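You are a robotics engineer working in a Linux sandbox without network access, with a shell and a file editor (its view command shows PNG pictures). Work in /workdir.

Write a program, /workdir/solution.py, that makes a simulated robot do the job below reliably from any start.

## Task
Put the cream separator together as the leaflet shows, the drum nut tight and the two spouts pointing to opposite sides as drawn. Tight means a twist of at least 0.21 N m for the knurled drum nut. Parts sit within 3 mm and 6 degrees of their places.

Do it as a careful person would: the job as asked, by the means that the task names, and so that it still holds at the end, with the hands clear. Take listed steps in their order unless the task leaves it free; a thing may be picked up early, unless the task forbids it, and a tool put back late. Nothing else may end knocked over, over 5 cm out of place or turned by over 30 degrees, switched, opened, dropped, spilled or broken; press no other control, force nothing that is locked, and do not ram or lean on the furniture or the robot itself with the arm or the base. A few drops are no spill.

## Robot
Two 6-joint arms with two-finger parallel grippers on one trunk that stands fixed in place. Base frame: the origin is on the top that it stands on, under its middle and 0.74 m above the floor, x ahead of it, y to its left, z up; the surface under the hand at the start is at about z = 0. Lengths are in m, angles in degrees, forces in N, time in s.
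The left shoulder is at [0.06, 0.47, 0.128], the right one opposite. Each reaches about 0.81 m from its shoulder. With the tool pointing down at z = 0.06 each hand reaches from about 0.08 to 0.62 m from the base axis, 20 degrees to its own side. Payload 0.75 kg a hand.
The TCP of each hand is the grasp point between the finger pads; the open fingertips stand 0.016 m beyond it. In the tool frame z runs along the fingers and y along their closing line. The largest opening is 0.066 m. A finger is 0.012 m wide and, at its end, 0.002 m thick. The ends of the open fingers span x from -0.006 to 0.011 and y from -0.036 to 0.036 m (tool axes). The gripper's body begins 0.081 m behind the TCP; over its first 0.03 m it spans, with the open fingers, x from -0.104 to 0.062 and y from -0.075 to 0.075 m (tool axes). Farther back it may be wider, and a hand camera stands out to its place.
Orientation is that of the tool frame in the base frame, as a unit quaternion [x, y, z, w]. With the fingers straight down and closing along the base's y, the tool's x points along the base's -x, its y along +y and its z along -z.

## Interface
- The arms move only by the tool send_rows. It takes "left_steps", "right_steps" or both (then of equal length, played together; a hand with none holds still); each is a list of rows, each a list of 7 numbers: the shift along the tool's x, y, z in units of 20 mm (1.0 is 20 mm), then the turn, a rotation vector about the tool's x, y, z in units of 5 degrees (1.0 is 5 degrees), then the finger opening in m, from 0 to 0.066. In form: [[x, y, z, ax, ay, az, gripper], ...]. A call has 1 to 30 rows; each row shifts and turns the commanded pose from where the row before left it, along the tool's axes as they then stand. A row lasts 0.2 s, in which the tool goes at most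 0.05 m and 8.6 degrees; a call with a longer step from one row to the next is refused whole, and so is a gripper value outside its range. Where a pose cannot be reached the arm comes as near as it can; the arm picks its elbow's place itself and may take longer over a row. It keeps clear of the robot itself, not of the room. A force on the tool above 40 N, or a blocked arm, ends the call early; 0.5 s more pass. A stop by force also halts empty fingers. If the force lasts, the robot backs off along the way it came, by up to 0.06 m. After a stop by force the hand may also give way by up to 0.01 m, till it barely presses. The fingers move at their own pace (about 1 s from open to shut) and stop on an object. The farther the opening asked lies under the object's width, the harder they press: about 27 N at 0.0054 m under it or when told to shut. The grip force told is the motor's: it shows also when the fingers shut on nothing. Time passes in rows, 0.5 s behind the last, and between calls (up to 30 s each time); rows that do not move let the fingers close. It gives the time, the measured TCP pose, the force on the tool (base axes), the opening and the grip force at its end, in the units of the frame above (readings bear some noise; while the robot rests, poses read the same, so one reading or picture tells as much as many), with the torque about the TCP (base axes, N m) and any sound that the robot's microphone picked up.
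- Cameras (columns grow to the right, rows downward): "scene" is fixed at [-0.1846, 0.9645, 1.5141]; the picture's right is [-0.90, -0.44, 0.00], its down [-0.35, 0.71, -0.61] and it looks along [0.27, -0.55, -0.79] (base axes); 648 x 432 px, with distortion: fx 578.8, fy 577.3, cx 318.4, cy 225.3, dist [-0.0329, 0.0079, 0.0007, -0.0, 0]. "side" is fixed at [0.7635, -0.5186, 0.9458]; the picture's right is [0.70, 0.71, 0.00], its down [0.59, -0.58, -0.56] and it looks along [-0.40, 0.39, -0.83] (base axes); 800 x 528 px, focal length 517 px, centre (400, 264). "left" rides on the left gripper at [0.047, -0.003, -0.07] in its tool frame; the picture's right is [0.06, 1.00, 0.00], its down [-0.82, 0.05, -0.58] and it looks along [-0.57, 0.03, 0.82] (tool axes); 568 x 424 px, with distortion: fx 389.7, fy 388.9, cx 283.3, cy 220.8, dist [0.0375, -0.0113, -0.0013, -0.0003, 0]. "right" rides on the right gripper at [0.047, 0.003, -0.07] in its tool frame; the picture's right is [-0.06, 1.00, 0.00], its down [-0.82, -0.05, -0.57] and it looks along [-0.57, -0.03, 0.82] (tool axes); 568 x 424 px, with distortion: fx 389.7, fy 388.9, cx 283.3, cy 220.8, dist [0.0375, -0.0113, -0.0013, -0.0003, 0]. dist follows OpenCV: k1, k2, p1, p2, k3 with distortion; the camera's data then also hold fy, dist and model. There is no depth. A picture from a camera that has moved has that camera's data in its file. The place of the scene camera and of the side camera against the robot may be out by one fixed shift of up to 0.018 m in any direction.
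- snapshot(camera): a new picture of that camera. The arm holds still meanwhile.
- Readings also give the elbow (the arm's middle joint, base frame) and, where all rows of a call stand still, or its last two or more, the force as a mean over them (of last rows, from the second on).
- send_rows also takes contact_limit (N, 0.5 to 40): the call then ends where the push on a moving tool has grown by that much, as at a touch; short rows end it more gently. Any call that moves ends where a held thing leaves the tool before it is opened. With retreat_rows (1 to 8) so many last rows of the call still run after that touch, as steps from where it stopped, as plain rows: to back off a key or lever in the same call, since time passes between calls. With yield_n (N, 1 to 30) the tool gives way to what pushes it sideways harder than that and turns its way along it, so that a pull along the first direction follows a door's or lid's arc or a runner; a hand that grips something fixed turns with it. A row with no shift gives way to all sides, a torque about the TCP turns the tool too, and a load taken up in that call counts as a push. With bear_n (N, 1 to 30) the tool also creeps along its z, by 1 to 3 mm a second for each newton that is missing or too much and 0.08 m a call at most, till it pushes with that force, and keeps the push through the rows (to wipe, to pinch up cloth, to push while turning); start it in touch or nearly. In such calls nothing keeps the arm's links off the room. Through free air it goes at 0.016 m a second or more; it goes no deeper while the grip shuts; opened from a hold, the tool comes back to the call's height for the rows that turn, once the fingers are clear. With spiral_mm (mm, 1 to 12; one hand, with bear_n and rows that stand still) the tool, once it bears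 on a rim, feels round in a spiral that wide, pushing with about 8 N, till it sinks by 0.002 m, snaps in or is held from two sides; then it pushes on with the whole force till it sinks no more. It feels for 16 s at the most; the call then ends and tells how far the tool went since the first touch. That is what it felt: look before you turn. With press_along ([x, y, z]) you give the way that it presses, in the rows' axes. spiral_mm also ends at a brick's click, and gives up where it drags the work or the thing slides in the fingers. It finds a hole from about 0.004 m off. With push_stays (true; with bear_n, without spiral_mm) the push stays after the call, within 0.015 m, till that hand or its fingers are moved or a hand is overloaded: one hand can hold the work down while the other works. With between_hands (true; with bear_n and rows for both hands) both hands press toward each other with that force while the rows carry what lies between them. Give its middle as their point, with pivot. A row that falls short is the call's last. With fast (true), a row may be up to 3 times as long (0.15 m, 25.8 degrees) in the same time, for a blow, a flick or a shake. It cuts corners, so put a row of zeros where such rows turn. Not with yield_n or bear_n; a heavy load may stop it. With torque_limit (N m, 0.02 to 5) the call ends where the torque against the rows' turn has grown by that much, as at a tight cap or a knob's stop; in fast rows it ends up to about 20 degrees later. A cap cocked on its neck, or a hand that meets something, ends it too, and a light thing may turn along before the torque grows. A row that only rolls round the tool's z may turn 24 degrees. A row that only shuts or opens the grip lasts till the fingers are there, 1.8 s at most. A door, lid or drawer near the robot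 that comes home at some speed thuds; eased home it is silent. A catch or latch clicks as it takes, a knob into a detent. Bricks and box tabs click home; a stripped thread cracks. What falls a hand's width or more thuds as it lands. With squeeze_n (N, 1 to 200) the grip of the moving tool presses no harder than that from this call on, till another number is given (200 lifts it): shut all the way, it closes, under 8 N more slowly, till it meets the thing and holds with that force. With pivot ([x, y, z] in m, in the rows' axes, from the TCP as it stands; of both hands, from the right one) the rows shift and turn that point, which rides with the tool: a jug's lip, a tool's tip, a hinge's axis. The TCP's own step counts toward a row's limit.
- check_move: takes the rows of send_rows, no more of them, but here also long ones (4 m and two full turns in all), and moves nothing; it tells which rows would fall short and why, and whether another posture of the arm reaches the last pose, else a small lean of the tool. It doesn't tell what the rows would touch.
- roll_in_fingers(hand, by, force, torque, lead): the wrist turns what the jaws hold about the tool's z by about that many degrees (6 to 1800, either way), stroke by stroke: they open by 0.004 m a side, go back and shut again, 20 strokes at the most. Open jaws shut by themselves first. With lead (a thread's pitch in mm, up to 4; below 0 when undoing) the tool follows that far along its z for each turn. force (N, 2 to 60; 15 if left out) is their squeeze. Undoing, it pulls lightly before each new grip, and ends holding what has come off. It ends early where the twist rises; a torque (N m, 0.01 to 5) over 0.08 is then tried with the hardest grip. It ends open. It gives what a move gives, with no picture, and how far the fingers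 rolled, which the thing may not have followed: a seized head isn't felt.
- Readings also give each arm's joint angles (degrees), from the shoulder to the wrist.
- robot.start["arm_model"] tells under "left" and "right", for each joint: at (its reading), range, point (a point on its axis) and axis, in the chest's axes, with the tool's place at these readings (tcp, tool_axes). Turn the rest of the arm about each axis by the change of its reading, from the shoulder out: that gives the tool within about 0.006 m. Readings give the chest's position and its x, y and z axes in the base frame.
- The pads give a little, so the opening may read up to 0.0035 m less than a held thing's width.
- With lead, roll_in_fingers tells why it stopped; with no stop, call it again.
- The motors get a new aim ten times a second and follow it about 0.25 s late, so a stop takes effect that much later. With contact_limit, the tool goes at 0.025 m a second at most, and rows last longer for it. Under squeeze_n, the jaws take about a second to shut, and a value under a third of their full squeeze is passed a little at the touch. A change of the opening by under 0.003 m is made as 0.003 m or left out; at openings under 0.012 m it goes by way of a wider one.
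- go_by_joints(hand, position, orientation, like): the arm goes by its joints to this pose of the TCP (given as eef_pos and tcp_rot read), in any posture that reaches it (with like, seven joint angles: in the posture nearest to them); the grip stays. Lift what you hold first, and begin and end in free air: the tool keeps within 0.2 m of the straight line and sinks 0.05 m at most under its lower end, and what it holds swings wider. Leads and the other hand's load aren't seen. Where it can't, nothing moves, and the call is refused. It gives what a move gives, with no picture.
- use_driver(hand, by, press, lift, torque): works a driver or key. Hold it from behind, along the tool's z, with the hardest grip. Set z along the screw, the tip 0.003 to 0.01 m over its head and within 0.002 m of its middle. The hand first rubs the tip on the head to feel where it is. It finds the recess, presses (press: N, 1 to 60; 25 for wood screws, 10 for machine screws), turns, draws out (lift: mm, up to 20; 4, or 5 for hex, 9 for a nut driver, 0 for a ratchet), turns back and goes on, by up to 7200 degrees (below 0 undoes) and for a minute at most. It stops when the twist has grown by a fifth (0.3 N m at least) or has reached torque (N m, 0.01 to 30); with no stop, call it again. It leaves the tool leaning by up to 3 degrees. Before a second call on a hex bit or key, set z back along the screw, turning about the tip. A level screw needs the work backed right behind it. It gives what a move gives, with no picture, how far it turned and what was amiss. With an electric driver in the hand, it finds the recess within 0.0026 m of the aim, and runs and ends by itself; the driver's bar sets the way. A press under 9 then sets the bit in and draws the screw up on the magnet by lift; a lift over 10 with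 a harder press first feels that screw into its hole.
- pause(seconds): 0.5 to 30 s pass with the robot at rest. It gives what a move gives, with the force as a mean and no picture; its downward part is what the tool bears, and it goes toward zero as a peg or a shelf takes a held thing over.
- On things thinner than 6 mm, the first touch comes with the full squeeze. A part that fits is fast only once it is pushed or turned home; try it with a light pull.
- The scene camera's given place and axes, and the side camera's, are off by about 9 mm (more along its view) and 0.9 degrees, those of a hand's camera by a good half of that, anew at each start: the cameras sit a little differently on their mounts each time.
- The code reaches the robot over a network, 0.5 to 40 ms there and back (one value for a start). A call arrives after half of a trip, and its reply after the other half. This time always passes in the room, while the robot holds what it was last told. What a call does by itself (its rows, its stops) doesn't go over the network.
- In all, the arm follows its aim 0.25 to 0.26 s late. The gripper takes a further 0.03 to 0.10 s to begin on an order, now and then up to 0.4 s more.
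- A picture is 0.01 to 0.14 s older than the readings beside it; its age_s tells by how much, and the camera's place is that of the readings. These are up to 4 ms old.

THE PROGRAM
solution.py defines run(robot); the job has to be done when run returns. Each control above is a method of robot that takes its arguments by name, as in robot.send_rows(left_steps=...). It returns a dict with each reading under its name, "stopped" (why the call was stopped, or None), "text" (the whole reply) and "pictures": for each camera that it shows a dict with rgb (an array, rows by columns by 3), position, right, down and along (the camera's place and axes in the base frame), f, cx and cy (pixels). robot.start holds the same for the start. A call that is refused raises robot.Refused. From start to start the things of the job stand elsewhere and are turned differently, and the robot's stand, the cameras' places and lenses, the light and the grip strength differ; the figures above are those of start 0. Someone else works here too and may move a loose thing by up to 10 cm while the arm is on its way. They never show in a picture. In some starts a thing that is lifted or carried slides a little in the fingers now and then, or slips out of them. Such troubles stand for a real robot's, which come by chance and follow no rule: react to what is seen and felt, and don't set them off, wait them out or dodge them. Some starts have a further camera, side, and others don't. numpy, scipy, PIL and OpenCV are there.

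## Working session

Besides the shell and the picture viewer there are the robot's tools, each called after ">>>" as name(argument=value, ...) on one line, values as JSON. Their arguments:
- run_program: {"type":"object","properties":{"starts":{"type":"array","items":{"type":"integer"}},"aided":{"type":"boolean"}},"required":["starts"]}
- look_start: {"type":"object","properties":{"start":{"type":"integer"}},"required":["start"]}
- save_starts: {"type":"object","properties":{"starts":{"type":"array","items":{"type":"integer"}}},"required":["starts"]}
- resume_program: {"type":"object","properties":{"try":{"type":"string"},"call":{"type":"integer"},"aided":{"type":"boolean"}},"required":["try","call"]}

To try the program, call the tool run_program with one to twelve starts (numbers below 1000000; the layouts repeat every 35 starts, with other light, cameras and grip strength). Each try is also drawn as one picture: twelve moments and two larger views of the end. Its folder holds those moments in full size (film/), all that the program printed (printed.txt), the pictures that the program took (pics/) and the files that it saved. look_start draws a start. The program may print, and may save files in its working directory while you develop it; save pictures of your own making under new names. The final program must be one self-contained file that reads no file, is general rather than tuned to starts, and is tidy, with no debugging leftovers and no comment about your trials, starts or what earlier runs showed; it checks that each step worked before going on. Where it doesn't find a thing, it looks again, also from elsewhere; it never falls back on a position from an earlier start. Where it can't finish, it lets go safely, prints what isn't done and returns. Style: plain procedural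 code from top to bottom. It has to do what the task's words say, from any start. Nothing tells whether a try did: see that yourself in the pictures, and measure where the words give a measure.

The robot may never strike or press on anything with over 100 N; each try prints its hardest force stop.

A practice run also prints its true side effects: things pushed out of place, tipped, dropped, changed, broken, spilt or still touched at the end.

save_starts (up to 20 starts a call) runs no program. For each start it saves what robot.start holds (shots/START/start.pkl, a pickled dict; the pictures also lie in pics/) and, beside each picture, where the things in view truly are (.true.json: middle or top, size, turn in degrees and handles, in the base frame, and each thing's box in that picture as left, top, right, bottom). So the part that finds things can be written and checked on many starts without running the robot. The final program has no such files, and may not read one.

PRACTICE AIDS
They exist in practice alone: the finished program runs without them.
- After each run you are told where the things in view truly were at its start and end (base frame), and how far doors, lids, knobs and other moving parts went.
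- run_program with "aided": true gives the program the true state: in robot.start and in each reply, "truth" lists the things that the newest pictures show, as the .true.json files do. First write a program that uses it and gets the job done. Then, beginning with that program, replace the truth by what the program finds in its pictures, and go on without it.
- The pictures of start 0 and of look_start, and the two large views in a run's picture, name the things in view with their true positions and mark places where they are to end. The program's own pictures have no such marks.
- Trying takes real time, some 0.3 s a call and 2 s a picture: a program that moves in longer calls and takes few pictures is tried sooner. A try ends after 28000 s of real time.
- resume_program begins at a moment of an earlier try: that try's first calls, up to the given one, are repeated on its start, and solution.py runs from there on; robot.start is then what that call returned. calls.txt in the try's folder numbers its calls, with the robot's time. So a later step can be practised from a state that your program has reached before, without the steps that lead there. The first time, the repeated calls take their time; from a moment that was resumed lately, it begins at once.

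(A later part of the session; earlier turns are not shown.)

```bash
cd /workdir; grep -n "NUT\|nut\|height\|HEIGHT" runs/027_start98/notes.txt | head -90 | cut -c1-220; ls runs/027_start98; ls runs/027_start98/film runs/027_start98/vw | head -60; ls runs/027_start98/pics | wc -l; cat dev/harness.py
```

```text
3:13 22   view 13 left play [-0.01  0.    0.01 -0.02 -0.   -0.01] base:0.96[0.  0.1 0. ] cream spout:0.99 holder:0.78 distributor:0.99 skim spout:0.94 nut:0.98 float:0.99 missed []
7:22 46   view 22 right play [ 0.    0.   -0.    0.01 -0.01  0.  ] base:0.93[ 0.5  0.3 -0.9] nut:0.98 float:0.95 hood:0.95 bottom:0.97 missed []
12:33 63   view 33 left play [-0.    0.02  0.02 -0.   -0.01 -0.01] seal:0.98 nut:1.00 float:0.88 hood:0.96 bottom:0.96 missed []
14:38 73   view 38 right play [ 0.    0.02  0.03  0.02 -0.01  0.02] skim spout:0.98 nut:0.98 chamber:0.96 missed []
19:38 73 SURVEY 14 missing [] base [408. -72.] h0.4 yaw -0|cream spout [ 450. -228.] h1.6 yaw -93|seal [ 241. -130.] h2.2 yaw -151|bowl [ 562. -544.] h1.2|holder [ 559. -299.] h1.5|distributor [502. -35.] h3.0|tap [ 557.
36:56 104   view 56 left play [-0.02 -0.   -0.02 -0.01 -0.01  0.  ] base:0.95[-0.1  0.2  0.1] cream spout:0.88 distributor:0.94 tap:0.98 nut:0.99 missed []
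53:74 140   view 74 left play [ 0.    0.02  0.01  0.01 -0.02  0.  ] seal:0.99 skim spout:0.96 nut:0.98 missed []
86:115 211   view 115 left play [-0.    0.   -0.01 -0.   -0.01 -0.01] base:0.98[-0.2  0.2  0.2] cream spout:0.96 tap:0.90 nut:0.94 bottom:0.89[ 0.2 -0.   0.4] seal:0.96[ 0.1 -0.3 -0.4] missed []
145:182 323   view 182 left play [-0.02  0.01 -0.03  0.   -0.01 -0.02] base:0.97[-0.   0.   0.2] cream spout:0.94 tap:0.86 nut:0.95 bottom:0.86[ 0.2 -0.1  0.3] seal:0.89[ 0.1 -0.1 -0.3] distributor:0.73[-0.3  0.1  0.8] d
182:230 407   view 230 left play [ 0.01 -0.01 -0.01  0.01  0.03 -0.01] base:0.99[-0.1  0.   0. ] cream spout:0.98 tap:0.88 nut:0.96 bottom:0.81[ 0.2 -0.3  0.2] seal:0.91[ 0.2 -0.3 -0.5] distributor:0.61[-0.1  0.7  0.9] d
199:250 441   view 250 left play [ 0.02 -0.    0.   -0.01  0.01  0.02] base:0.98[-0.   0.1  0. ] cream spout:0.96 tap:0.86 nut:0.92 bottom:0.83[ 0.3 -0.4  0. ] seal:0.89[ 0.2 -0.2 -0.4] distributor:0.78[-0.5  0.2  0.8] d
217:274 484   view 274 left play [-0.   -0.01  0.02 -0.03 -0.01 -0.02] base:0.98[-0.1  0.1  0. ] cream spout:0.93 tap:0.82 nut:0.97 bottom:0.92[ 0.1 -0.1  0.2] seal:0.94[ 0.2 -0.1 -0.4] distributor:0.85[0.  0.1 0.6] disc
235:294 518   view 294 left play [-0.    0.01  0.01  0.01 -0.01 -0.01] base:0.96[-0.1 -0.1 -0.1] cream spout:0.95 tap:0.80 nut:0.90 bottom:0.87[ 0.2 -0.3 -0. ] seal:0.88[ 0.2 -0.3 -0.5] distributor:0.81[-0.3  0.5  0.9] d
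252:314 551   view 314 left play [-0.02 -0.01  0.01  0.01 -0.   -0.03] base:0.97[-0.1 -0.  -0.1] cream spout:0.97 holder:0.85 tap:0.87 nut:0.95 bottom:0.84[ 0.2 -0.2  0.3] seal:0.93[ 0.1 -0.1 -0.4] distributor:0.63[ 0.8 
274:339 596 PLAN nut standing [ 280. -217.    0.] lean 0 ('right', '', 'tilt', 14, 'place', 49, 'cost', 2.3) cpu 0.2
275:341 599   view 341 right play [-0.    0.01  0.02 -0.03 -0.01 -0.02] base:0.97[ 0.5  0.4 -0.3] nut:0.92 float:0.86 missed []
276:343 601   view 343 right play [ 0.01  0.01  0.01 -0.02 -0.03 -0.03] base:0.98[ 0.4  0.4 -0.3] nut:0.92 missed []
283:352 614   view 352 right play [-0.02  0.03  0.04  0.01 -0.06  0.04] base:0.98[ 0.1 -0.  -0.2] cream spout:0.97 holder:0.95 skim spout:0.93 bottom:0.80[ 1.2  1.1 -0.9] nut:0.99 missed []
284:352 614   FALLEN? nut 352 0 cpu 1.68
285:354 618   view 354 right play [-0.    0.02  0.01  0.01 -0.02 -0.02] base:0.96[-0.7 -0.3  1. ] cream spout:0.94 float:0.96 nut:1.00 missed []
286:354 618 PLAN nut standing [ 280. -219.    0.] lean 0 ('right', '', 'tilt', 14, 'place', 49, 'cost', 2.3) cpu 0.2
287:356 621   view 356 right play [-0.   -0.01  0.   -0.03 -0.01 -0.01] base:0.95[ 0.5  0.5 -0.5] float:0.84 nut:0.97 missed []
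288:358 623   view 358 right play [-0.    0.01  0.03 -0.01 -0.   -0.01] base:0.97[ 0.5  0.5 -0.3] nut:0.94 missed []
296:367 637   view 367 right play [ 0.01  0.02  0.01  0.03 -0.03  0.  ] base:0.98[-0.  -0.2  0.2] cream spout:0.96 skim spout:0.99 float:0.91 nut:0.93 missed []
297:367 637   FALLEN? nut 367 0 cpu 0.95
298:369 640   view 369 right play [0.01 0.01 0.02 0.07 0.01 0.  ] base:1.00[-0.  -0.1  0.1] skim spout:0.98 float:0.94 nut:0.96 missed []
299:369 640 PLAN nut standing [ 310. -211.    0.] lean 0 ('right', '', 'tilt', 14, 'place', 49, 'cost', 2.3) cpu 0.24
300:371 643   view 371 right play [-0.01 -0.02 -0.   -0.01  0.01 -0.01] base:1.00[ 0.1  0.  -0.1] nut:0.95 missed []
301:373 645   view 373 right play [-0.03 -0.02  0.03 -0.02  0.03 -0.  ] base:0.94[ 0.7  0.6 -0.6] nut:0.90 missed []
315:387 670   height 6.66 -> 0.51 [ -0.17   0.36 154.91] lean [-0.48 -0.15]
333:405 696   NUT 0.51 14 twist 0.06
336:406 696   height 0.51 -> 0.03 [ -0.19   0.48 154.43] lean [-0.07  0.18]
354:424 721   NUT 0.03 14 twist 0.0
357:425 721   height 0.03 -> 0.01 [  0.5    0.68 154.41] lean [-0.2  -0.01]
375:443 747   NUT 0.01 14 twist 0.01
378:444 747   height 0.01 -> 0.35 [  0.89   0.17 154.75] lean [-0.17  0.48]
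396:462 772   NUT 0.35 14 twist 0.0
399:463 772   height 0.35 -> 0.01 [ -0.16  -0.14 154.41] lean [-0.1  -0.05]
417:481 798   NUT 0.01 14 twist 0.0
420:482 798   height 0.01 -> 0.31 [  0.16  -0.45 154.71] lean [-0.22  0.55]
438:500 824   NUT 0.31 14 twist 0.03
441:501 824   height 0.31 -> 0.15 [ -0.02   0.4  154.55] lean [-0.47  0.22]
459:519 850   NUT 0.15 14 twist 0.0
462:520 850   height 0.15 -> 0.22 [  0.38  -0.1  154.62] lean [0.23 0.51]
480:538 876   NUT 0.22 14 twist 0.0
483:539 876   height 0.22 -> 0.11 [  0.29  -0.17 154.51] lean [-0.11  0.42]
484:539 876 MISHAP the nut does not get tight
489:544 882   height 0.11 -> 0.36 [  0.23  -0.27 154.76] lean [-0.18  0.54]
507:562 907   NUT 0.36 14 twist 0.0
510:563 907   height 0.36 -> 0.11 [ -0.69  -0.6  154.51] lean [0.29 0.42]
528:581 934   NUT 0.11 14 twist 0.0
531:582 934   height 0.11 -> -0.04 [ -0.08  -0.56 154.36] lean [0.26 0.17]
549:600 959   NUT -0.04 14 twist 0.0
552:601 959   height -0.04 -> 0.45 [ -0.47  -0.34 154.85] lean [-0.06  0.61]
570:619 985   NUT 0.45 14 twist 0.01
573:620 985   height 0.45 -> 0.23 [  0.34   0.01 154.63] lean [-0.21  0.45]
591:638 1011   NUT 0.23 14 twist 0.0
594:639 1011   height 0.23 -> 0.31 [  0.61  -0.09 154.71] lean [-0.54  0.39]
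612:657 1037   NUT 0.31 14 twist 0.01
615:658 1037   height 0.31 -> 0.3 [ -0.06   0.01 154.7 ] lean [-0.4   0.51]
633:676 1063   NUT 0.3 14 twist 0.0
636:677 1063   height 0.3 -> 0.31 [  0.65  -0.62 154.71] lean [-0.09  0.19]
654:695 1089   NUT 0.31 14 twist 0.0
657:696 1089   height 0.31 -> 0.54 [ -0.46  -0.48 154.94] lean [-0.16  0.76]
658:696 1089 MISHAP the nut does not get tight
663:701 1094   height 0.54 -> 0.29 [ -0.43  -0.12 154.69] lean [-0.3   0.51]
681:719 1120   NUT 0.29 14 twist 0.01
684:720 1120   height 0.29 -> 0.33 [  0.59   0.02 154.73] lean [-0.09  0.48]
702:738 1146   NUT 0.33 14 twist 0.0
705:739 1146   height 0.33 -> 0.17 [  0.79  -0.28 154.57] lean [0.53 0.36]
723:757 1171   NUT 0.17 14 twist 0.0
726:758 1171   height 0.17 -> -0.21 [ -0.41   0.58 154.19] lean [ 0.07 -0.03]
744:776 1197   NUT -0.21 14 twist 0.02
747:777 1197   height -0.21 -> 0.13 [  0.51   0.11 154.53] lean [-0.35  0.14]
765:795 1223   NUT 0.13 14 twist 0.0
768:796 1223   height 0.13 -> 0.3 [  0.15  -0.   154.7 ] lean [-0.38  0.59]
786:814 1248   NUT 0.3 14 twist 0.0
789:815 1248   height 0.3 -> -0.04 [  0.7   -0.08 154.36] lean [ 0.39 -0.  ]
807:833 1274   NUT -0.04 14 twist 0.0
810:834 1274   height -0.04 -> 0.33 [ -0.21  -0.6  154.73] lean [-0.22  0.51]
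828:852 1300   NUT 0.33 14 twist 0.0
831:853 1300   height 0.33 -> 0.3 [  0.14  -0.59 154.7 ] lean [-0.14  0.39]
832:853 1300 MISHAP the nut does not get tight
837:858 1306   height 0.3 -> 0.31 [  0.13  -0.59 154.71] lean [-0.09  0.6 ]
855:876 1331   NUT 0.31 14 twist 0.0
858:877 1331   height 0.31 -> 0.23 [  0.54  -0.52 154.63] lean [0.11 0.6 ]
calls.txt
ck
film
film.png
log.pkl
notes.txt
ov
pics
printed.txt
solution.py
vw
runs/027_start98/film:
00_0s.png
01_35s.png
02_92s.png
03_138s.png
04_219s.png
05_306s.png
06_474s.png
07_659s.png
08_814s.png
09_952s.png
10_1171s.png
11_1338s.png

runs/027_start98/vw:
0009.png
0011.png
0013.png
0016.png
0018.png
0020.png
0022.png
0024.png
0027.png
0029.png
0031.png
0033.png
0035.png
0038.png
0040.png
0042.png
0044.png
0046.png
0048.png
0054.png
0056.png
0065.png
0069.png
0072.png
0074.png
0076.png
0081.png
0091.png
0093.png
0095.png
0103.png
0115.png
0117.png
0119.png
0125.png
0127.png
0138.png
0140.png
0142.png
0150.png
0162.png
0164.png
0166.png
0171.png
0182.png
240


# ===== practice harness (not part of the final program) =====
import pickle as _pickle, time as _time, traceback as _tb, os as _os, json as _json
np.set_printoptions(precision=2, suppress=True, linewidth=220)
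_CFG = globals().get('_CFG', {})
_CFG.update(_CFG.get('per', {}).get(int(''.join(c for c in _os.environ.get('LAY', _os.getcwd().split('start')[-1]) if c.isdigit()) or -1), {}))
class _Stop(BaseException): pass
_T0 = _time.time()
class _Logged:
    def __init__(s, robot, n=0):
        s._r = robot; s.start = robot.start; s.Refused = robot.Refused; s.n = n; s.t = robot.start.get('t', 0)
        s.log = [dict(n=n, name='start', args={}, r=s._strip(robot.start))]; s.last = robot.start
    def _strip(s, r):
        r = dict(r); r['pictures'] = {k: {a: b for a, b in v.items() if a != 'rgb'} for k, v in (r.get('pictures') or {}).items()}; return r
    def __getattr__(s, name):
        f = getattr(s._r, name)
        def call(**k):
            if _time.time() - _T0 > _CFG.get('limit', 11500): raise _Stop
            s.n += 1
            try: r = f(**k)
            except Exception as e:
                s.log.append(dict(n=s.n, name=name, args=k, r=None, err=str(e))); _note('REFUSED', name, str(e)[:200]); raise
            s.t = r.get('t', s.t); s.log.append(dict(n=s.n, name=name, args=k, r=s._strip(r)))
            if 't' in r: s.last = r
            head = r.get('text', '').split('t: ')[0].strip()
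            if r.get('stopped') or (head and name != 'snapshot'): _note('  reply', name, (head or r['stopped'])[:300])
            for line in r.get('text', '').split('\n'):
                if 'sound' in line.lower(): _note('  SOUND', line[:200])
            return r
        return call
    def save(s): _pickle.dump(s.log, open('log.pkl', 'wb'))
_R = None; _W = None
def _note(*a):
    open('notes.txt', 'a').write(f'{_R.n if _R else 0} {_R.t if _R else 0:.0f} ' + ' '.join(str(round(float(x), 2)) if isinstance(x, (float, np.floating)) else str(x) for x in a) + '\n')
def _wrap(name, after=None, before=None):
    if name not in globals(): return
    f = globals()[name]
    def g(*a, **k):
        b = before(*a, **k) if before else None
        r = f(*a, **k)
        if after: after(r, b, *a, **k)
        return r
    globals()[name] = g
def _pose(p): return f'{p[:3, 3]} lean {np.array([p[0, 2], p[1, 2]]) / DEG}'
def _overlay(w, view, extra=()):
    im = view.rgb[:, :, ::-1].copy()
    items = [(s.thing.shape, view.pose @ s.pose, f'{s.thing.name} {s.trust:.1f}', (0, 255, 0), s.thing) for s in view.sightings] + list(extra)
    for form, pose, label, col, th in items:
        px = project(view, visible_edges(view, form, pose, present(w, th) if th is not None else ())[0])
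        for u in (px + .5).astype(int): im[u[1], u[0]] = col
        if len(px): u = tuple(px.mean(0).astype(int).tolist()); cv2.putText(im, label, (u[0] - 30, u[1]), 0, .4, (0, 0, 0), 3); cv2.putText(im, label, (u[0] - 30, u[1]), 0, .4, (0, 255, 255), 1)
    _os.makedirs('ov', exist_ok=True); cv2.imwrite(f'ov/{view.n:04d}.jpg', im, [1, 88])
def _snap(view, b, w, arm):
    view.n, view.width = _R.n, arm.width; _os.makedirs('vw', exist_ok=True); cv2.imwrite(f'vw/{view.n:04d}.png', view.rgb[:, :, ::-1]); _overlay(w, view)
def _study(r, b, w, view, *a):
    _note('  view', view.n, view.arm.hand, 'play', view.play / DEG, ' '.join(f'{s.thing.name}:{s.trust:.2f}' + ('' if s.thing.state != 'seated' else str(((view.pose @ s.pose) - s.thing.pose)[:3, 3].round(1))) for s in view.sightings), 'missed', [t.name for t in present(w) if t.misses])
    _overlay(w, view)
def _held(ok, b, w, arm, step, view, *a):
    if not ok: _note('  held NOT SEEN', view.arm.hand); return
    fit = _FIT; view.held = (step.name, invert(view.pose) @ arm.held.pose)
    _note('  held', view.arm.hand, 'q %.2f share %.2f' % (fit.quality, fit.share), 'change', (arm.hold - b)[:3, 3], turn_between(b, arm.hold) / DEG, 'fit-hold', (view.pose @ _SIGHT.pose - arm.held.pose)[:3, 3], 'lean', arm.held.pose[:2, 2] / DEG, 'w', arm.width)
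    _overlay(w, view, [(arm.held.shape, arm.held.pose, 'held', (255, 0, 255), arm.held)])
def _settle(r, b, w, arm, pose, point, *a):
    _note('  settle', _R.n - b[0], 'first', b[1], 'end', carry(tool_pose(arm), point) - carry(pose, point), turn_between(pose, tool_pose(arm)) / DEG)
def _plan(p, b, w, thing, options):
    _note('PLAN', thing.name, thing.state, thing.pose[:3, 3].round(), 'lean', round(lean_of(thing.pose) / DEG), p and (p.arm.hand, 'ASIDE' * p.aside, 'tilt', round(p.tilt / DEG), 'place', round(p.place_yaw / DEG), 'cost', round(float(p.cost), 1)), 'cpu', _time.process_time() - b)
def _save(w, tag):
    d = Record(**{**vars(w), 'robot': None}); keep = [(v, dict(vars(v))) for v in w.views]; forget_pictures(w)
    _os.makedirs('ck', exist_ok=True); _pickle.dump((_R.n, d), open(f'ck/{_R.n:04d}_{tag}.pkl'.replace(' ', ''), 'wb'))
    for v, k in keep: vars(v).update(k)
    _note('CHECKPOINT', tag, 'cpu', round(_time.process_time()), _time.strftime('%H:%M:%S'), 'MB', __import__('resource').getrusage(0).ru_maxrss // 1024); _R.save()
    if tag == _CFG.get('stop'): raise _Stop
def _surveyed(r, b, w):
    _note('SURVEY', len(w.views), 'missing', missing(w), '|'.join(f'{t.name} {t.pose[:2, 3].round()} h{t.hits:.1f}' + (f' yaw {yaw_of(t.pose) / DEG:.0f}' if t.turned else '') for t in present(w)), 'leaflet', w.fixtures[-1].pose[:2, 3].round(), round(np.arctan2(-w.fixtures[-1].pose[0, 1], w.fixtures[-1].pose[1, 1]) / DEG))
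    _save(w, 'survey')
def _seat(s, b, w, arm, step, thing, *a):
    _note('SEAT', step.name, bool(s) and round(_FIT.quality, 2), step.seat, _pose(moved(thing.pose, -w.base.pose[:3, 3])), 'mate', (mate_of(w, step).pose - w.base.pose)[:2, 3]); _overlay(w, w.views[-1], [(thing.shape, thing.pose, '', (255, 0, 255), thing)])
_wrap('snapshot', _snap); _wrap('study', _study); _wrap('survey', _surveyed); _wrap('look_at_seat', _seat); _wrap('push_to_middle', lambda *a: _note('  pushed'))
def _made(s, b, view, thing, fit):
    global _FIT, _SIGHT
    if thing.state in ('held', 'loose'): _FIT, _SIGHT = fit, s
_wrap('make_sighting', _made)
_wrap('turn_nut', lambda r, b, w, arm, step, h, n: _note('  NUT', h, n, 'twist', r))
_wrap('point_spout', lambda r, b, w, step, t: _note('  POINTED', step.name, yaw_of(t.pose) / DEG))
_wrap('clear_way', lambda r, b, *a: _time.process_time() - b > 1.5 and _note('  slow way', r and len(r), _time.process_time() - b), lambda *a: _time.process_time())
_wrap('put_down', lambda r, b, w, arm: _note('  PUT DOWN', b.name, b.state, b.pose[:3, 3].round(), 'lean', round(lean_of(b.pose) / DEG)), lambda w, arm: arm.held)
_wrap('fallen_fits', lambda r, b, w, v, name, *a: _note('  FALLEN?', name, v.n, len(r), *[f'{f.pose[:3, 3].round()} {f.pose[:3, 2]} q{f.quality:.2f}' for f in r[:1]], 'cpu', _time.process_time() - b), lambda *a: _time.process_time())
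def _fallen(r, b, w, v, name):
    t = w.things[-1]
    if len(w.things) > b and t.state == 'loose': _note('  FALLEN', name, _pose(t.pose), 'axis', t.pose[:3, 2], 'low', lowest(t.shape, t.pose)); _overlay(w, w.views[-1], [(t.shape, t.pose, 'fallen', (255, 0, 255), t)])
_wrap('sight_fallen', _fallen, lambda w, *a: len(w.things))
_wrap('measure_hold', _held, lambda w, arm, *a: arm.hold.copy())
_wrap('find_yaw', lambda r, b, w, thing, views: _note('  yaw', thing.name, r, b / DEG, '->', yaw_of(thing.pose) / DEG), lambda w, thing, views: yaw_of(thing.pose))
_wrap('press_down', lambda r, b, w, arm, **k: _state(arm, _STEP, f'press {k}') if arm.held and not w.plan.aside else _note('  state press', carry(tool_pose(arm), TIPS)))
def _stepped(w, step, *a):
    global _STEP; _STEP = step
_wrap('settle', _settle, lambda w, arm, pose, point, *a: (_R.n, carry(tool_pose(arm), point) - carry(pose, point)))
_wrap('cheapest_plan', _plan, lambda *a: _time.process_time())
_wrap('set_fingers', lambda r, b, w, arm, *a: _note('  fingers', a, 'width', arm.width, 'force', _R.last[arm.hand + '_grip_force']))
def _state(arm, step, tag):
    p = tool_pose(arm) @ arm.hold
    _note('  state', tag, (p - seat_of(_W, step, 0))[:3, 3], 'yaw', yaw_of(p) / DEG, 'lean', p[:2, 2] / DEG, 'F', _R.last[arm.hand + '_force'], 'M', _R.last[arm.hand + '_moment'], 'w', arm.width)
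_wrap('lower', lambda r, b, w, arm, start, way: _state(arm, _STEP, f'lower {way:.1f}'))
_wrap('pick_up', lambda r, b, w, step: _save(w, f'hold{len(w.stack)}'))
_wrap('do_step', lambda r, b, w, *a: _save(w, f'done{len(w.stack)}'), _stepped)
_wrap('bring', lambda r, b, w, *a: _save(w, f'entry{len(w.stack)}'))
def _swung(r, b, w, arm, step, grip, height, start, end):
    want = seat_of(w, step, w.plan.seat_yaw + end, height + PITCH * (end - start) / (360 * DEG)) @ grip
    _note('  swing', round(start / DEG), round(end / DEG), r, 'twist', arm.twist, 'F', _R.last[arm.hand + '_force'], 'M', _R.last[arm.hand + '_moment'], 'w', arm.width, 'lag', turn_between(want, tool_pose(arm)) / DEG, (tool_pose(arm) - want)[:3, 3])
_wrap('swing', _swung)
_wrap('measure_height', lambda r, b, w, arm, step, thing, h: (_note('  height', h, '->', r, _pose(moved(thing.pose, -w.base.pose[:3, 3]))), _overlay(w, w.views[-1], [(thing.shape, thing.pose, '', (255, 0, 255), thing)])))
_mishap_init = lambda s, *a: (_note('MISHAP', *a), Exception.__init__(s, *a))[1]
Mishap.__init__ = _mishap_init
def _load(robot):
    n, w = _pickle.load(open(_CFG['resume'], 'rb')); w.robot = robot; robot.n = n
    for t in w.things + w.fixtures: t.shape = SHAPES[t.name]; vars(t).setdefault('tried', [])
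    vars(w).setdefault('last_seen', {}); vars(w).setdefault('leaflet', [t for t in w.fixtures if t.name == 'leaflet'][0]); vars(w).setdefault('placed', None)
    for h, a in w.arms.items():
        for k, v in vars(make_arm(h)).items(): vars(a).setdefault(k, v)
    return w
if 'only' in _CFG:
    class _Steps(list):
        def __getitem__(s, k): return [list(s)[i] for i in _CFG['only']][k] if isinstance(k, slice) else list(s)[k]
    STEPS = _Steps(STEPS)
def _woke(w, *a):
    global _W; _W = w
if _CFG.get('resume'): wake = _load; survey = lambda w: None
_wrap('wake', _woke); _wrap('back_off', None, lambda w: _save(w, 'mishap'))
_run = run
def run(robot):
    global _R
    _R = robot = _Logged(robot)
    try: globals().get('experiment', _run)(robot)
    except _Stop: pass
    except Exception: print(_tb.format_exc()[-700:]); _note(_tb.format_exc())
    finally:
        if _W is not None: _CFG['stop'] = None; _save(_W, 'end')
        print('calls', robot.n, 't', robot.t, 'cpu', round(_time.process_time()), 'steps', _W and len(_W.stack))
```

```bash
cd /workdir; sed -n 274,356p runs/027_start98/notes.txt | cut -c1-230; cat runs/027_start98/printed.txt; sed -n 1,100p src/10_head.py
```

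```text
339 596 PLAN nut standing [ 280. -217.    0.] lean 0 ('right', '', 'tilt', 14, 'place', 49, 'cost', 2.3) cpu 0.2
341 599   view 341 right play [-0.    0.01  0.02 -0.03 -0.01 -0.02] base:0.97[ 0.5  0.4 -0.3] nut:0.92 float:0.86 missed []
343 601   view 343 right play [ 0.01  0.01  0.01 -0.02 -0.03 -0.03] base:0.98[ 0.4  0.4 -0.3] nut:0.92 missed []
345 605   settle 1 first [ 0.98  1.23 -0.34] end [ 0.77 -0.    0.39] [-0.04 -0.12  0.17]
346 606   fingers (0, 200) width 31.1 force 32.9
347 608   reply send_rows stopped in row 6 (right hand): the held thing left the tool; the commanded pose is now the measured one
347 608 MISHAP stopped in row 6 (right hand): the held thing left the tool
347 608 CHECKPOINT mishap cpu 51 17:09:15 MB 245
348 609   fingers (48,) width 48.1 force 0.0
352 614   view 352 right play [-0.02  0.03  0.04  0.01 -0.06  0.04] base:0.98[ 0.1 -0.  -0.2] cream spout:0.97 holder:0.95 skim spout:0.93 bottom:0.80[ 1.2  1.1 -0.9] nut:0.99 missed []
352 614   FALLEN? nut 352 0 cpu 1.68
354 618   view 354 right play [-0.    0.02  0.01  0.01 -0.02 -0.02] base:0.96[-0.7 -0.3  1. ] cream spout:0.94 float:0.96 nut:1.00 missed []
354 618 PLAN nut standing [ 280. -219.    0.] lean 0 ('right', '', 'tilt', 14, 'place', 49, 'cost', 2.3) cpu 0.2
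356 621   view 356 right play [-0.   -0.01  0.   -0.03 -0.01 -0.01] base:0.95[ 0.5  0.5 -0.5] float:0.84 nut:0.97 missed []
358 623   view 358 right play [-0.    0.01  0.03 -0.01 -0.   -0.01] base:0.97[ 0.5  0.5 -0.3] nut:0.94 missed []
359 625   settle 0 first [0.53 0.84 0.03] end [0.53 0.84 0.03] [ 0.35 -0.15 -0.04]
360 626   fingers (0, 200) width 31.1 force 33.4
361 628 CHECKPOINT hold13 cpu 55 17:10:16 MB 245
362 630   reply send_rows stopped in row 5 (right hand): the held thing left the tool; the commanded pose is now the measured one
362 630 MISHAP stopped in row 5 (right hand): the held thing left the tool
362 630 CHECKPOINT mishap cpu 55 17:10:22 MB 245
363 631   fingers (48,) width 47.5 force 0.0
367 637   view 367 right play [ 0.01  0.02  0.01  0.03 -0.03  0.  ] base:0.98[-0.  -0.2  0.2] cream spout:0.96 skim spout:0.99 float:0.91 nut:0.93 missed []
367 637   FALLEN? nut 367 0 cpu 0.95
369 640   view 369 right play [0.01 0.01 0.02 0.07 0.01 0.  ] base:1.00[-0.  -0.1  0.1] skim spout:0.98 float:0.94 nut:0.96 missed []
369 640 PLAN nut standing [ 310. -211.    0.] lean 0 ('right', '', 'tilt', 14, 'place', 49, 'cost', 2.3) cpu 0.24
371 643   view 371 right play [-0.01 -0.02 -0.   -0.01  0.01 -0.01] base:1.00[ 0.1  0.  -0.1] nut:0.95 missed []
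373 645   view 373 right play [-0.03 -0.02  0.03 -0.02  0.03 -0.  ] base:0.94[ 0.7  0.6 -0.6] nut:0.90 missed []
374 647   settle 0 first [0.29 0.53 0.15] end [0.29 0.53 0.15] [ 0.13 -0.1  -0.08]
375 648   fingers (0, 200) width 30.4 force 33.4
376 650 CHECKPOINT hold13 cpu 59 17:11:19 MB 245
378 653   view 378 right play [-0.02 -0.02 -0.01  0.01  0.03  0.02] tap:0.82 hood:0.99[-0. -0. -0.] missed []
378 653   held right q 0.72 share 0.75 change [-0.69 -0.33 -1.15] [ 0.18 -0.83 -0.07] fit-hold [-0.13 -0.17  0.34] lean [-0.37 -0.65] w 30.4
379 655   settle 1 first [-0.99 -0.7  10.49] end [0.66 1.53 0.33] [ 0.14 -0.13 -0.15]
380 657   settle 0 first [ 0.42 -0.25  0.38] end [ 0.42 -0.25  0.38] [ 0.   -0.18 -0.06]
380 657 CHECKPOINT entry13 cpu 59 17:11:45 MB 245
381 659   state lower 7.4 [ 0.36 -0.1   8.12] yaw 3.81 lean [-0.19  0.02] F [8.8, 8.9, 2.9] M [-0.1, 0.19, -0.03] w 30.4
382 661   swing 0 -50 None twist -0.05 F [-6.4, -9.4, -4.1] M [0.14, -0.11, 0.08] w 30.4 lag [-0.13  0.09 -0.05] [-0.01 -0.28 -0.75]
383 662   fingers (46,) width 46.4 force 0.0
386 670   settle 0 first [0.33 0.97 0.33] end [0.33 0.97 0.33] [ 0.15  0.01 -0.23]
387 670   view 387 right play [ 0.   -0.   -0.    0.01 -0.    0.02] float:0.94 hood:0.99[ 0.   0.1 -0.1] missed []
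387 670   height 6.66 -> 0.51 [ -0.17   0.36 154.91] lean [-0.48 -0.15]
388 671   fingers (0, 200) width 30.0 force 32.9
389 673   swing 50 43 None twist 0.0 F [8.8, 7.5, 5.3] M [-0.11, 0.22, 0.06] w 30.0 lag [ 0.52 -0.58  0.29] [-0.42  0.3   6.43]
390 674   swing 43 36 None twist -0.03 F [8.3, 8.3, 5.0] M [-0.09, 0.14, 0.07] w 30.0 lag [ 0.64 -0.73  0.08] [-0.29  0.19  6.32]
391 675   swing 36 29 None twist -0.03 F [6.3, 5.9, 3.7] M [-0.09, 0.18, 0.08] w 30.0 lag [ 0.38 -0.49  0.36] [0.18 0.33 6.45]
392 677   swing 29 21 None twist -0.03 F [7.4, 7.8, 6.0] M [-0.12, 0.14, 0.06] w 30.0 lag [ 0.41 -0.56  0.37] [0.25 0.14 6.42]
393 678   swing 21 14 None twist -0.02 F [7.7, 6.8, 6.1] M [-0.16, 0.2, 0.05] w 30.0 lag [ 0.34 -0.72  0.11] [0.45 0.5  6.57]
394 679   swing 14 7 None twist -0.02 F [7.4, 6.5, 3.1] M [-0.12, 0.18, 0.05] w 30.0 lag [ 0.45 -0.5   0.36] [ 0.74 -0.24  6.61]
395 681   swing 7 0 None twist -0.02 F [3.3, 3.3, 0.5] M [0.03, -0.02, 0.02] w 30.0 lag [ 0.4  -0.58  0.32] [ 0.7  -0.25  6.59]
396 682   swing 0 -7 None twist -0.02 F [-2.1, -3.5, 0.4] M [0.16, -0.1, 0.03] w 30.0 lag [ 0.43 -0.34  0.21] [-0.29 -0.53  7.16]
397 683   swing -7 -14 None twist -0.08 F [-4.5, -6.2, 2.9] M [-0.08, 0.11, 0.08] w 30.0 lag [ 0.17 -0.53  0.42] [0.56 0.01 6.49]
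398 685   swing -14 -21 None twist -0.04 F [-6.2, -7.7, 0.0] M [0.16, -0.18, 0.05] w 30.0 lag [ 0.2  -0.54  0.2 ] [ 0.71 -0.12  6.47]
399 686   swing -21 -29 None twist -0.05 F [-7.3, -9.5, 1.0] M [0.04, -0.01, 0.06] w 30.0 lag [ 0.1  -0.78  0.32] [1.14 0.16 6.58]
400 687   swing -29 -36 None twist -0.06 F [-7.1, -9.6, 0.8] M [0.13, -0.14, 0.08] w 30.0 lag [ 0.1  -0.58  0.27] [ 1.12 -0.11  6.55]
401 688   swing -36 -43 None twist -0.07 F [-1.7, -2.4, 6.2] M [-0.2, 0.15, 0.03] w 30.0 lag [ 0.11 -0.6   0.48] [ 0.72 -0.32  6.68]
402 690   swing -43 -50 None twist -0.11 F [-7.7, -11.1, 0.2] M [0.0, -0.06, 0.11] w 30.0 lag [-0.09 -0.42  0.41] [ 0.66 -0.11  6.62]
403 691   fingers (48,) width 48.1 force 0.1
405 696   swing -50 50 None twist 0.01 F [-8.9, -8.0, -3.7] M [0.07, -0.16, -0.06] w 48.1 lag [-0.06  0.19  0.32] [-0.06 -0.01 -0.01]
405 696   NUT 0.51 14 twist 0.06
405 696   settle 0 first [-0.11 -0.03 -0.1 ] end [-0.11 -0.03 -0.1 ] [-0.06  0.19  0.32]
406 696   view 406 right play [-0.01 -0.01 -0.03  0.    0.   -0.02] float:0.93 hood:0.97[-0.1 -0.1  0.1] missed []
406 696   height 0.51 -> 0.03 [ -0.19   0.48 154.43] lean [-0.07  0.18]
407 697   fingers (0, 200) width 30.9 force 32.8
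408 698   swing 50 43 None twist -0.0 F [6.1, 6.2, 1.4] M [-0.06, 0.17, 0.05] w 30.9 lag [-0.13 -0.14 -0.05] [-0.05 -0.36  1.02]
409 700   swing 43 36 None twist -0.01 F [9.5, 8.2, 2.9] M [-0.14, 0.19, 0.06] w 30.9 lag [ 0.16 -0.48  0.11] [-0.11 -0.34  1.12]
410 701   swing 36 29 None twist 0.01 F [7.4, 6.0, 1.6] M [-0.09, 0.19, 0.04] w 30.9 lag [ 0.2  -0.29  0.05] [ 0.28 -0.45  1.12]
411 702   swing 29 21 None twist -0.02 F [9.2, 7.8, 3.7] M [-0.12, 0.24, 0.07] w 30.9 lag [ 0.02 -0.45  0.31] [0.24 0.02 1.17]
412 704   swing 21 14 None twist -0.0 F [3.5, 2.7, 0.0] M [0.14, -0.04, 0.01] w 30.9 lag [ 0.12 -0.3   0.3 ] [ 0.18 -0.27  1.1 ]
413 705   swing 14 7 None twist -0.02 F [2.2, 1.0, -0.1] M [0.18, -0.07, 0.03] w 30.9 lag [ 0.14 -0.31  0.09] [ 0.02 -0.47  1.29]
414 706   swing 7 0 None twist 0.02 F [-0.6, 0.0, -1.1] M [0.18, -0.07, -0.01] w 30.9 lag [ 0.14 -0.25  0.1 ] [-0.3  -1.1   1.26]
415 707   swing 0 -7 None twist -0.01 F [-1.6, -2.1, -4.3] M [0.15, -0.07, 0.02] w 30.9 lag [ 0.45 -0.33  0.33] [ 0.11 -0.76  5.01]
416 709   swing -7 -14 None twist 0.0 F [-5.3, -8.0, -1.5] M [0.04, 0.1, 0.02] w 30.9 lag [-0.05  0.09  0.37] [ 1.11 -0.42  1.04]
417 710   swing -14 -21 None twist -0.02 F [-7.8, -10.2, -3.0] M [0.18, -0.08, 0.05] w 30.9 lag [-0.11  0.04  0.19] [ 0.78 -0.22  0.97]
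418 711   swing -21 -29 None twist -0.03 F [-1.5, -3.9, -0.3] M [-0.12, 0.13, 0.02] w 30.9 lag [-0.13 -0.11 -0.1 ] [0.75 0.13 0.98]
419 713   swing -29 -36 None twist 0.01 F [-8.2, -9.6, -2.0] M [0.19, -0.03, 0.03] w 30.9 lag [-0.18 -0.11  0.12] [0.53 0.63 1.14]
420 714   swing -36 -43 None twist -0.03 F [-5.1, -7.3, -3.2] M [0.11, -0.01, 0.06] w 30.9 lag [-0.21 -0.11  0.28] [0.85 0.44 1.23]
421 715   swing -43 -50 None twist -0.04 F [-4.7, -7.9, -0.2] M [0.01, -0.02, 0.04] w 30.9 lag [-0.07 -0.08  0.08] [0.81 0.34 1.23]
422 717   fingers (48,) width 47.9 force 0.1
424 721   swing -50 50 None twist 0.03 F [-8.0, -8.4, -3.6] M [0.1, -0.19, -0.09] w 47.9 lag [ 0.07 -0.07  0.02] [ 0.79 -0.19  0.14]
424 721   NUT 0.03 14 twist 0.0
424 721   settle 0 first [ 0.81 -0.17  0.06] end [ 0.81 -0.17  0.06] [ 0.07 -0.07  0.02]
425 721   view 425 right play [-0.   -0.   -0.02  0.01 -0.   -0.01] float:0.98 hood:0.97[-0.  -0.1  0.1] missed []
calls 882 t 1337.9 cpu 77 steps 13
"""Puts the cream separator together.

All parts are found and measured by fitting their outlines in the pictures of the hand cameras.
The same fits calibrate the arms. Lengths are in mm and angles in radians unless a name or a
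comment says otherwise; a pose is a 4 x 4 matrix.
"""
from types import SimpleNamespace as Record

import cv2
import numpy as np
from scipy.sparse.csgraph import dijkstra
from scipy.spatial import cKDTree
from scipy.spatial.transform import Rotation

DEG = np.pi / 180
X, Y, Z = np.eye(3)
HANDS = ("left", "right")


class Mishap(Exception):
    """Something did not go as meant; the step in hand is begun again."""


# ---------------------------------------------------------------------------------------------
# Poses and kinematics

SHOULDER = {"left": np.array([60.0, 470.0, 128.0]), "right": np.array([60.0, -470.0, 128.0])}
JOINT_SIGNS = {"left": np.array([-1, 1, 1, -1, 1, -1]), "right": np.ones(6)}
UPPER_ARM = np.array([60.0, 0.0, 300.0])
FOREARM = 300.0
WRIST_TO_TOOL = 199.7
JOINT_RANGE = np.array([[-170, -100, 16, -165, 12, -170], [170, 67, 172, 165, 123, 170]]) * DEG


def frame(position=(0, 0, 0), rotation=np.eye(3)):
    pose = np.eye(4)
    pose[:3, :3], pose[:3, 3] = rotation, position
    return pose


def turn(vector):
    """The rotation matrix of a rotation vector."""
    return cv2.Rodrigues(np.array(vector, float))[0]


def turn_between(start, end):
    """The rotation vector, in outer axes, that takes one pose's axes to another's."""
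    return Rotation.from_matrix(end[:3, :3] @ start[:3, :3].T).as_rotvec()


def moved(pose, shift=(0, 0, 0), spin=(0, 0, 0)):
    """The pose shifted, and turned about its own origin, both in outer axes."""
    return frame(pose[:3, 3] + shift, turn(spin) @ pose[:3, :3])


def raised(pose, height):
    return moved(pose, height * Z)


def turned_about(pose, centre, spin):
    return frame(centre, turn(spin)) @ frame(-centre) @ pose


def carry(pose, points):
    return points @ pose[:3, :3].T + pose[:3, 3]


def local(pose, points):
    return (points - pose[:3, 3]) @ pose[:3, :3]


def invert(pose):
    return np.linalg.inv(pose)


def length(vectors):
    return np.linalg.norm(vectors, axis=-1)


def unit(vectors):
    return vectors / np.maximum(length(vectors), 1e-12)[..., None]


def wrap(angle):
    return (angle + np.pi) % (2 * np.pi) - np.pi


def yaw_of(pose):
    return np.arctan2(pose[1, 0] - pose[0, 1], pose[0, 0] + pose[1, 1])


def lean_of(pose):
    return np.arccos(np.clip(pose[2, 2], -1, 1))


def aligned(pose, other):
    """The pose moved onto the origin and z axis of another, without a turn about that axis."""
    axis = np.cross(pose[:3, 2], other[:3, 2])
    angle = np.arctan2(length(axis), pose[:3, 2] @ other[:3, 2])
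    return frame(other[:3, 3], turn(unit(axis) * angle) @ pose[:3, :3])
```

```bash
cd /workdir; for r in runs/027_*; do echo == $r; grep "NUT\|MISHAP" $r/notes.txt | awk '{ if ($3=="NUT") printf "%s/%s/%s ", $4,$5,$7; else print "\n" $0 }' | cut -c1-600; echo; done
```

```text
== runs/027_start101
10.52/1/0.01 10.06/1/0.0 9.28/1/0.0 8.95/1/0.0 8.4/1/0.0 7.85/1/0.0 7.55/1/0.0 7.14/1/0.0 6.52/1/0.0 5.98/1/0.0 5.62/1/0.0 4.91/1/0.0 4.68/1/0.0 4.19/1/0.0 3.78/1/0.05 3.11/1/0.0 2.61/1/0.0 2.13/1/0.0 1.57/1/0.02 1.18/1/0.01 0.45/14/0.02 0.34/14/0.34 

== runs/027_start104
10.34/1/0.0 10.16/1/0.01 9.85/1/0.0 9.25/1/0.0 8.59/1/0.05 8.06/1/0.0 7.63/1/0.0 6.87/1/0.0 6.67/1/0.0 6.42/1/0.0 5.65/1/0.0 5.22/1/0.0 4.72/1/0.0 4.0/1/0.0 3.73/1/0.0 3.2/1/0.0 2.92/1/0.0 2.22/1/0.01 1.91/1/0.02 1.34/1/0.0 0.91/1/0.0 0.49/14/0.4 

== runs/027_start107

153 280 MISHAP the disc is not where it was

264 479 MISHAP the disc does not go in
9.87/1/0.0 9.42/1/0.05 9.03/1/0.0 8.5/1/0.0 8.12/1/0.03 7.72/1/0.07 7.41/1/0.03 6.27/1/0.0 5.91/1/0.03 5.68/1/0.05 5.2/1/0.0 4.8/1/0.03 4.25/1/0.05 3.88/1/0.02 3.18/1/0.0 2.55/1/0.02 2.16/1/0.0 1.68/1/0.0 1.29/1/0.0 0.62/14/0.02 0.56/14/0.04 -0.2/14/0.28 -0.01/14/0.3 
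735 1346 MISHAP the tap is not where it was

741 1358 MISHAP the tap is not where it was

747 1368 MISHAP the tap is not where it was

== runs/027_start115
10.81/1/0.01 10.34/1/0.06 9.9/1/0.04 9.26/1/0.0 9.11/1/0.0 8.4/1/0.01 7.89/1/0.05 7.52/1/0.0 6.85/1/0.0 6.62/1/0.02 5.68/1/0.03 5.52/1/0.0 4.96/1/0.0 4.52/1/0.07 3.94/1/0.0 3.67/1/0.0 3.15/1/0.02 2.59/1/0.0 1.91/1/0.0 1.43/1/0.0 1.08/1/0.0 0.58/14/0.23 0.18/14/0.33 
610 1069 MISHAP the bowl does not go in

== runs/027_start84

319 562 MISHAP the disc does not go in
10.24/1/0.0 9.98/1/0.04 9.29/1/0.07 8.92/1/0.02 8.56/1/0.06 7.6/1/0.04 7.52/1/0.0 7.0/1/0.0 6.76/1/0.02 6.02/1/0.0 5.7/1/0.0 4.99/1/0.0 4.65/1/0.0 4.17/1/0.0 3.87/1/0.03 3.26/1/0.0 2.93/1/0.0 2.32/1/0.0 1.47/1/0.02 1.64/1/0.01 0.86/14/0.02 0.58/14/0.31 
560 976 MISHAP the skim spout is not where it was

564 981 MISHAP the skim spout is not where it was

== runs/027_start85

267 493 MISHAP the disc does not go in

282 518 MISHAP the disc does not go in

292 533 MISHAP a place is out of reach

299 544 MISHAP a place is out of reach
10.35/1/0.01 10.05/1/0.01 9.43/1/0.0 8.99/1/0.03 8.51/1/0.0 8.1/1/0.0 7.57/1/0.0 7.25/1/0.0 6.74/1/0.0 6.23/1/0.01 5.79/1/0.01 4.96/1/0.0 4.66/1/0.0 4.11/1/0.0 3.64/1/0.03 3.47/1/0.0 2.63/1/0.02 2.22/1/0.0 1.85/1/0.0 1.42/1/0.0 1.05/1/0.0 0.29/14/0.33 
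637 1135 MISHAP the float is not where it was

== runs/027_start86

278 508 MISHAP the disc does not go in
10.26/1/0.0 10.16/1/0.0 9.57/1/0.0 9.14/1/0.0 8.72/1/0.01 8.11/1/0.03 7.57/1/0.0 7.13/1/0.0 6.71/1/0.05 6.28/1/0.0 5.73/1/0.0 5.21/1/0.0 4.99/1/0.0 4.31/1/0.0 3.68/1/0.0 3.44/1/0.03 2.74/1/0.01 2.46/1/0.0 2.01/1/0.0 1.76/1/0.02 0.97/1/0.0 0.55/14/0.37 

== runs/027_start87

304 557 MISHAP the disc does not go in
10.2/1/0.0 9.89/1/0.01 9.41/1/0.0 8.92/1/0.0 8.32/1/0.0 7.98/1/0.0 7.55/1/0.0 7.08/1/0.0 6.6/1/0.0 6.0/1/0.0 5.63/1/0.0 5.13/1/0.03 4.31/1/0.0 4.07/1/0.0 3.63/1/0.0 3.3/1/0.0 2.88/1/0.0 2.2/1/0.0 1.76/1/0.0 1.16/1/0.0 0.55/14/0.0 0.15/14/0.42 

== runs/027_start89

217 387 MISHAP the disc does not go in
10.17/1/0.0 9.66/1/0.0 9.35/1/0.0 8.84/1/0.07 8.25/1/0.01 8.01/1/0.0 7.38/1/0.08 6.95/1/0.0 6.33/1/0.02 5.55/1/0.0 5.26/1/0.0 4.81/1/0.0 4.61/1/0.0 3.97/1/0.0 3.62/1/0.0 2.87/1/0.07 2.56/1/0.0 1.7/1/0.0 1.37/1/0.01 1.02/1/0.0 0.69/14/0.05 0.42/14/0.42 
733 1359 MISHAP the tap does not go in

748 1386 MISHAP the tap does not go in

761 1405 MISHAP the tap does not go in

== runs/027_start94
10.35/1/0.0 10.18/1/0.0 9.55/1/0.0 9.18/1/0.0 8.6/1/0.02 8.22/1/0.0 7.73/1/0.04 6.98/1/0.02 6.64/1/0.0 6.01/1/0.03 5.65/1/0.01 5.09/1/0.0 4.81/1/0.0 4.28/1/0.01 3.71/1/0.0 3.14/1/0.0 2.56/1/0.0 2.21/1/0.0 1.79/1/0.08 1.32/1/0.0 0.97/1/0.0 0.45/14/0.5 

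== runs/027_start96
10.4/1/0.0 9.89/1/0.0 9.42/1/0.04 8.89/1/0.0 8.44/1/0.0 7.97/1/0.0 7.48/1/0.0 7.07/1/0.0 6.48/1/0.0 6.07/1/0.0 5.45/1/0.0 4.88/1/0.0 4.53/1/0.0 4.13/1/0.0 3.71/1/0.0 3.14/1/0.01 2.73/1/0.0 2.1/1/0.0 1.36/1/0.0 1.25/1/0.0 0.61/14/0.0 0.49/14/0.33 

== runs/027_start98

42 81 MISHAP the bottom is not where it was

347 608 MISHAP stopped in row 6 (right hand): the held thing left the tool

362 630 MISHAP stopped in row 5 (right hand): the held thing left the tool
0.51/14/0.06 0.03/14/0.0 0.01/14/0.01 0.35/14/0.0 0.01/14/0.0 0.31/14/0.03 0.15/14/0.0 0.22/14/0.0 
539 876 MISHAP the nut does not get tight
0.36/14/0.0 0.11/14/0.0 -0.04/14/0.0 0.45/14/0.01 0.23/14/0.0 0.31/14/0.01 0.3/14/0.0 0.31/14/0.0 
696 1089 MISHAP the nut does not get tight
0.29/14/0.01 0.33/14/0.0 0.17/14/0.0 -0.21/14/0.02 0.13/14/0.0 0.3/14/0.0 -0.04/14/0.0 0.33/14/0.0 
853 1300 MISHAP the nut does not get tight
0.31/14/0.0 
```

```bash
cd /workdir; cat src/20_shapes.py; python dev/mont.py dev/v/n98.png 3 568 runs/027_start98/vw/0343.png runs/027_start98/vw/0358.png runs/027_start98/vw/0373.png runs/027_start98/vw/0378.png runs/027_start98/vw/0387.png runs/027_start98/vw/0406.png; ls runs/027_start98/pics | sed -n 100,130p
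```

```text
# ---------------------------------------------------------------------------------------------
# Shapes: a profile (radius, height) that is turned about the z axis, or straight edges

def shape(colour, profile=(), faint=(), edges=(), box=None, rest=0.0):
    """faint: profile corners that make no edge in a picture; box: the low and high corner of
    what stands out from the profile; rest: the height at which it is laid out."""
    profile = np.array(profile, float).reshape(-1, 2)
    radius, height = profile.max(0, initial=0)
    closed = np.vstack([profile, profile[-1:] * [1, 0], profile[:1]])
    return Record(colour=colour, profile=profile, closed=closed, faint=faint, rest=rest, radius=radius, height=height,
                  edges=np.array(edges, float).reshape(-1, 2, 3), distances=None,
                  box=None if box is None else np.array(box, float))


def polyline(*corners):
    return list(zip(corners, corners[1:]))


def mirrored(edges):
    return edges + [[(x, -y, z) for x, y, z in edge] for edge in edges]


def arc(radius, height, start, end, centre=(0, 0)):
    return polyline(*[(centre[0] + radius * np.cos(angle), centre[1] + radius * np.sin(angle), height)
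                      for angle in np.linspace(start, end, 7) * DEG])


def finger_corners(opening):
    """The outline of the finger on the tool's +y side, as its hand's camera sees it."""
    corners = np.array([[15.0, 15.1, -15], [8.8, 1.55, 16.1], [8.8, 0.05, 16.1], [-1.0, -0.1, 15.9],
                        [-17.85, 4.6, -30]])
    return corners + Y * opening / 2


SHAPES = {
    "base": shape("red", [(72.1, 0), (72.1, 6), (70.1, 8), (62, 8), (53, 65), (46.6, 65), (46.6, 70),
                          (44.8, 72), (42, 72), (42.1, 65), (14, 65), (14, 67), (0, 67)], faint=(7, 10)),
    "bottom": shape("white", [(10, 0), (10, 15), (32, 15), (32, 21), (26, 21), (25, 24), (7, 24), (7, 87),
                              (5.8, 87), (5.8, 97), (5, 97), (5, 100), (0, 100)], faint=(0, 1, 8, 9, 10)),
    "seal": shape("black", [(30, 0), (30, 4), (26.3, 4), (26.3, 0), (30, 0)], faint=(4,), rest=16),
    "distributor": shape("white", [(25, 0), (25, 1.8), (13.4, 15.4), (10, 15.3), (10, 53), (9.4, 54),
                                   (7.3, 54), (7.3, 0)], faint=(5,)),
    "disc": shape("white", [(25.5, 0), (25.5, 1.7), (13.85, 15), (10.5, 15), (10.5, 11.7), (13.85, 11.7),
                            (24.5, 0.1)], faint=(4, 6), rest=20.7),
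    "top disc": shape("yellow", [(25.5, 0), (25.5, 1.7), (13.8, 14.5), (13.8, 23.1), (10.45, 23.1),
                                 (10.45, 11.7), (13.8, 11.7), (24.5, 0.1)], faint=(5, 7), rest=20.7),
    "hood": shape("white", [(31.05, 0), (31.05, 37), (18, 52), (18, 62), (7.4, 62), (7.4, 58), (14, 58), (14, 51),
                            (27.2, 36), (27.2, 0)], faint=(5, 6, 7, 8)),
    "nut": shape("yellow", [(16, 0), (16, 14), (6.25, 14), (6.25, 0)]),
    "skim spout": shape("blue", [(51, 0), (51, 60), (46.9, 60), (46.5, 65.5), (44.9, 67), (43.3, 66.9),
                                 (43.5, 55.5), (47, 55), (47.2, 38.4), (36, 38.4), (36, 35.5)],
                        box=[(50, -9, 26), (117, 9, 49)]),
    "cream spout": shape("yellow", [(51, 0), (51, 46), (46.9, 46), (46.5, 51.5), (44.9, 53), (43.3, 52.9),
                                    (43.5, 41.5), (47, 41), (47.2, 24.4), (36, 24.4), (36, 21.5)],
                         box=[(50, -9, 10), (117, 9, 35)]),
    "chamber": shape("white", [(51, 0), (51, 38), (48.5, 38), (47, 36.5), (47, 12), (24.5, 12), (24.5, 19),
                               (22.5, 19), (21.5, 18), (21.5, 12), (0, 12)], faint=(2, 7)),
    "float": shape("orange", [(20, 0), (20, 9.8), (8, 9.8), (8, 22.8), (7, 24), (0, 24)]),
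    "bowl": shape("white", [(46.5, 0), (46.5, 8), (85.9, 35.3), (85.9, 72.1), (82.3, 72.1), (82.3, 35.4),
                            (48, 10.1), (11, 10.1), (11, 28), (7.4, 28), (6, 26.5), (6, 10)], faint=(0, 1, 11)),
    "tap": shape("black", [(5.5, 0), (5.5, 59.6), (11, 59.6), (11, 82), (9, 84), (0, 84)], faint=(1,)),
    "holder": shape("white", [(26, 0), (26.1, 5.3), (10.9, 7), (11.1, 27.6), (6.1, 27.6), (6, 5)], faint=(5,)),
    "peg": shape("blue", [(14, 0), (14, 22), (10, 36), (0, 36)]),
    "seal stand": shape("white", [(50, 0), (50, 6), (40, 16), (0, 16)]),
    "arm foot": shape("black", [(110, 0), (110, 20), (60, 20), (60, 150), (0, 150)]),
    "pole": shape("black", [(52, 0), (52, 90), (25, 90), (25, 600), (0, 600)]),
    "leaflet": shape("white", box=[(0, -212, 0), (170, 212, 305)]),
}

# Edges that tell how a thing is turned about its axis
LEAFLET_LEAN = turn(27 * DEG * Y)
MARKS = {
    "base": mirrored(arc(3.8, 11, 0, 360, (47.1, 47.1)) + arc(3.8, 11, 0, 360, (-47.1, 47.1))),
    "bottom": (polyline(*[(10.8 * x, 10.8 * y, 0) for x, y in ((1, 1), (-1, 1), (-1, -1), (1, -1), (1, 1))])
               + mirrored([[(x, 10.8, z), (x, 10.8, z + 5)] for x in (-10.8, 10.8) for z in (0, 2, 4, 6, 8, 10)])),
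    "skim spout": mirrored([[(53, y, 48), (115, y, 38)] for y in (6.3, 8.9)]),
    "cream spout": mirrored([[(53, y, 34), (115, y, 22)] for y in (6.3, 8.9)]),
    "seal": mirrored([[(-33, y, 0), (33, y, 0)] for y in (14.5, 21.7)]
                     + polyline((-36, 0, -10), (-36, 40, -10), (36, 40, -10), (36, 0, -10))),
    "leaflet": mirrored(polyline((0, 0, 2), (0, 210, 2), LEAFLET_LEAN @ (0, 210, 290))),
}
216_left.png
218_left.json
218_left.png
220_left.json
220_left.png
227_left.json
227_left.png
244_left.json
244_left.png
246_left.json
246_left.png
248_left.json
248_left.png
255_left.json
255_left.png
268_left.json
268_left.png
270_left.json
270_left.png
272_left.json
272_left.png
279_left.json
279_left.png
289_left.json
289_left.png
291_left.json
291_left.png
294_left.json
294_left.png
302_left.json
302_left.png
```

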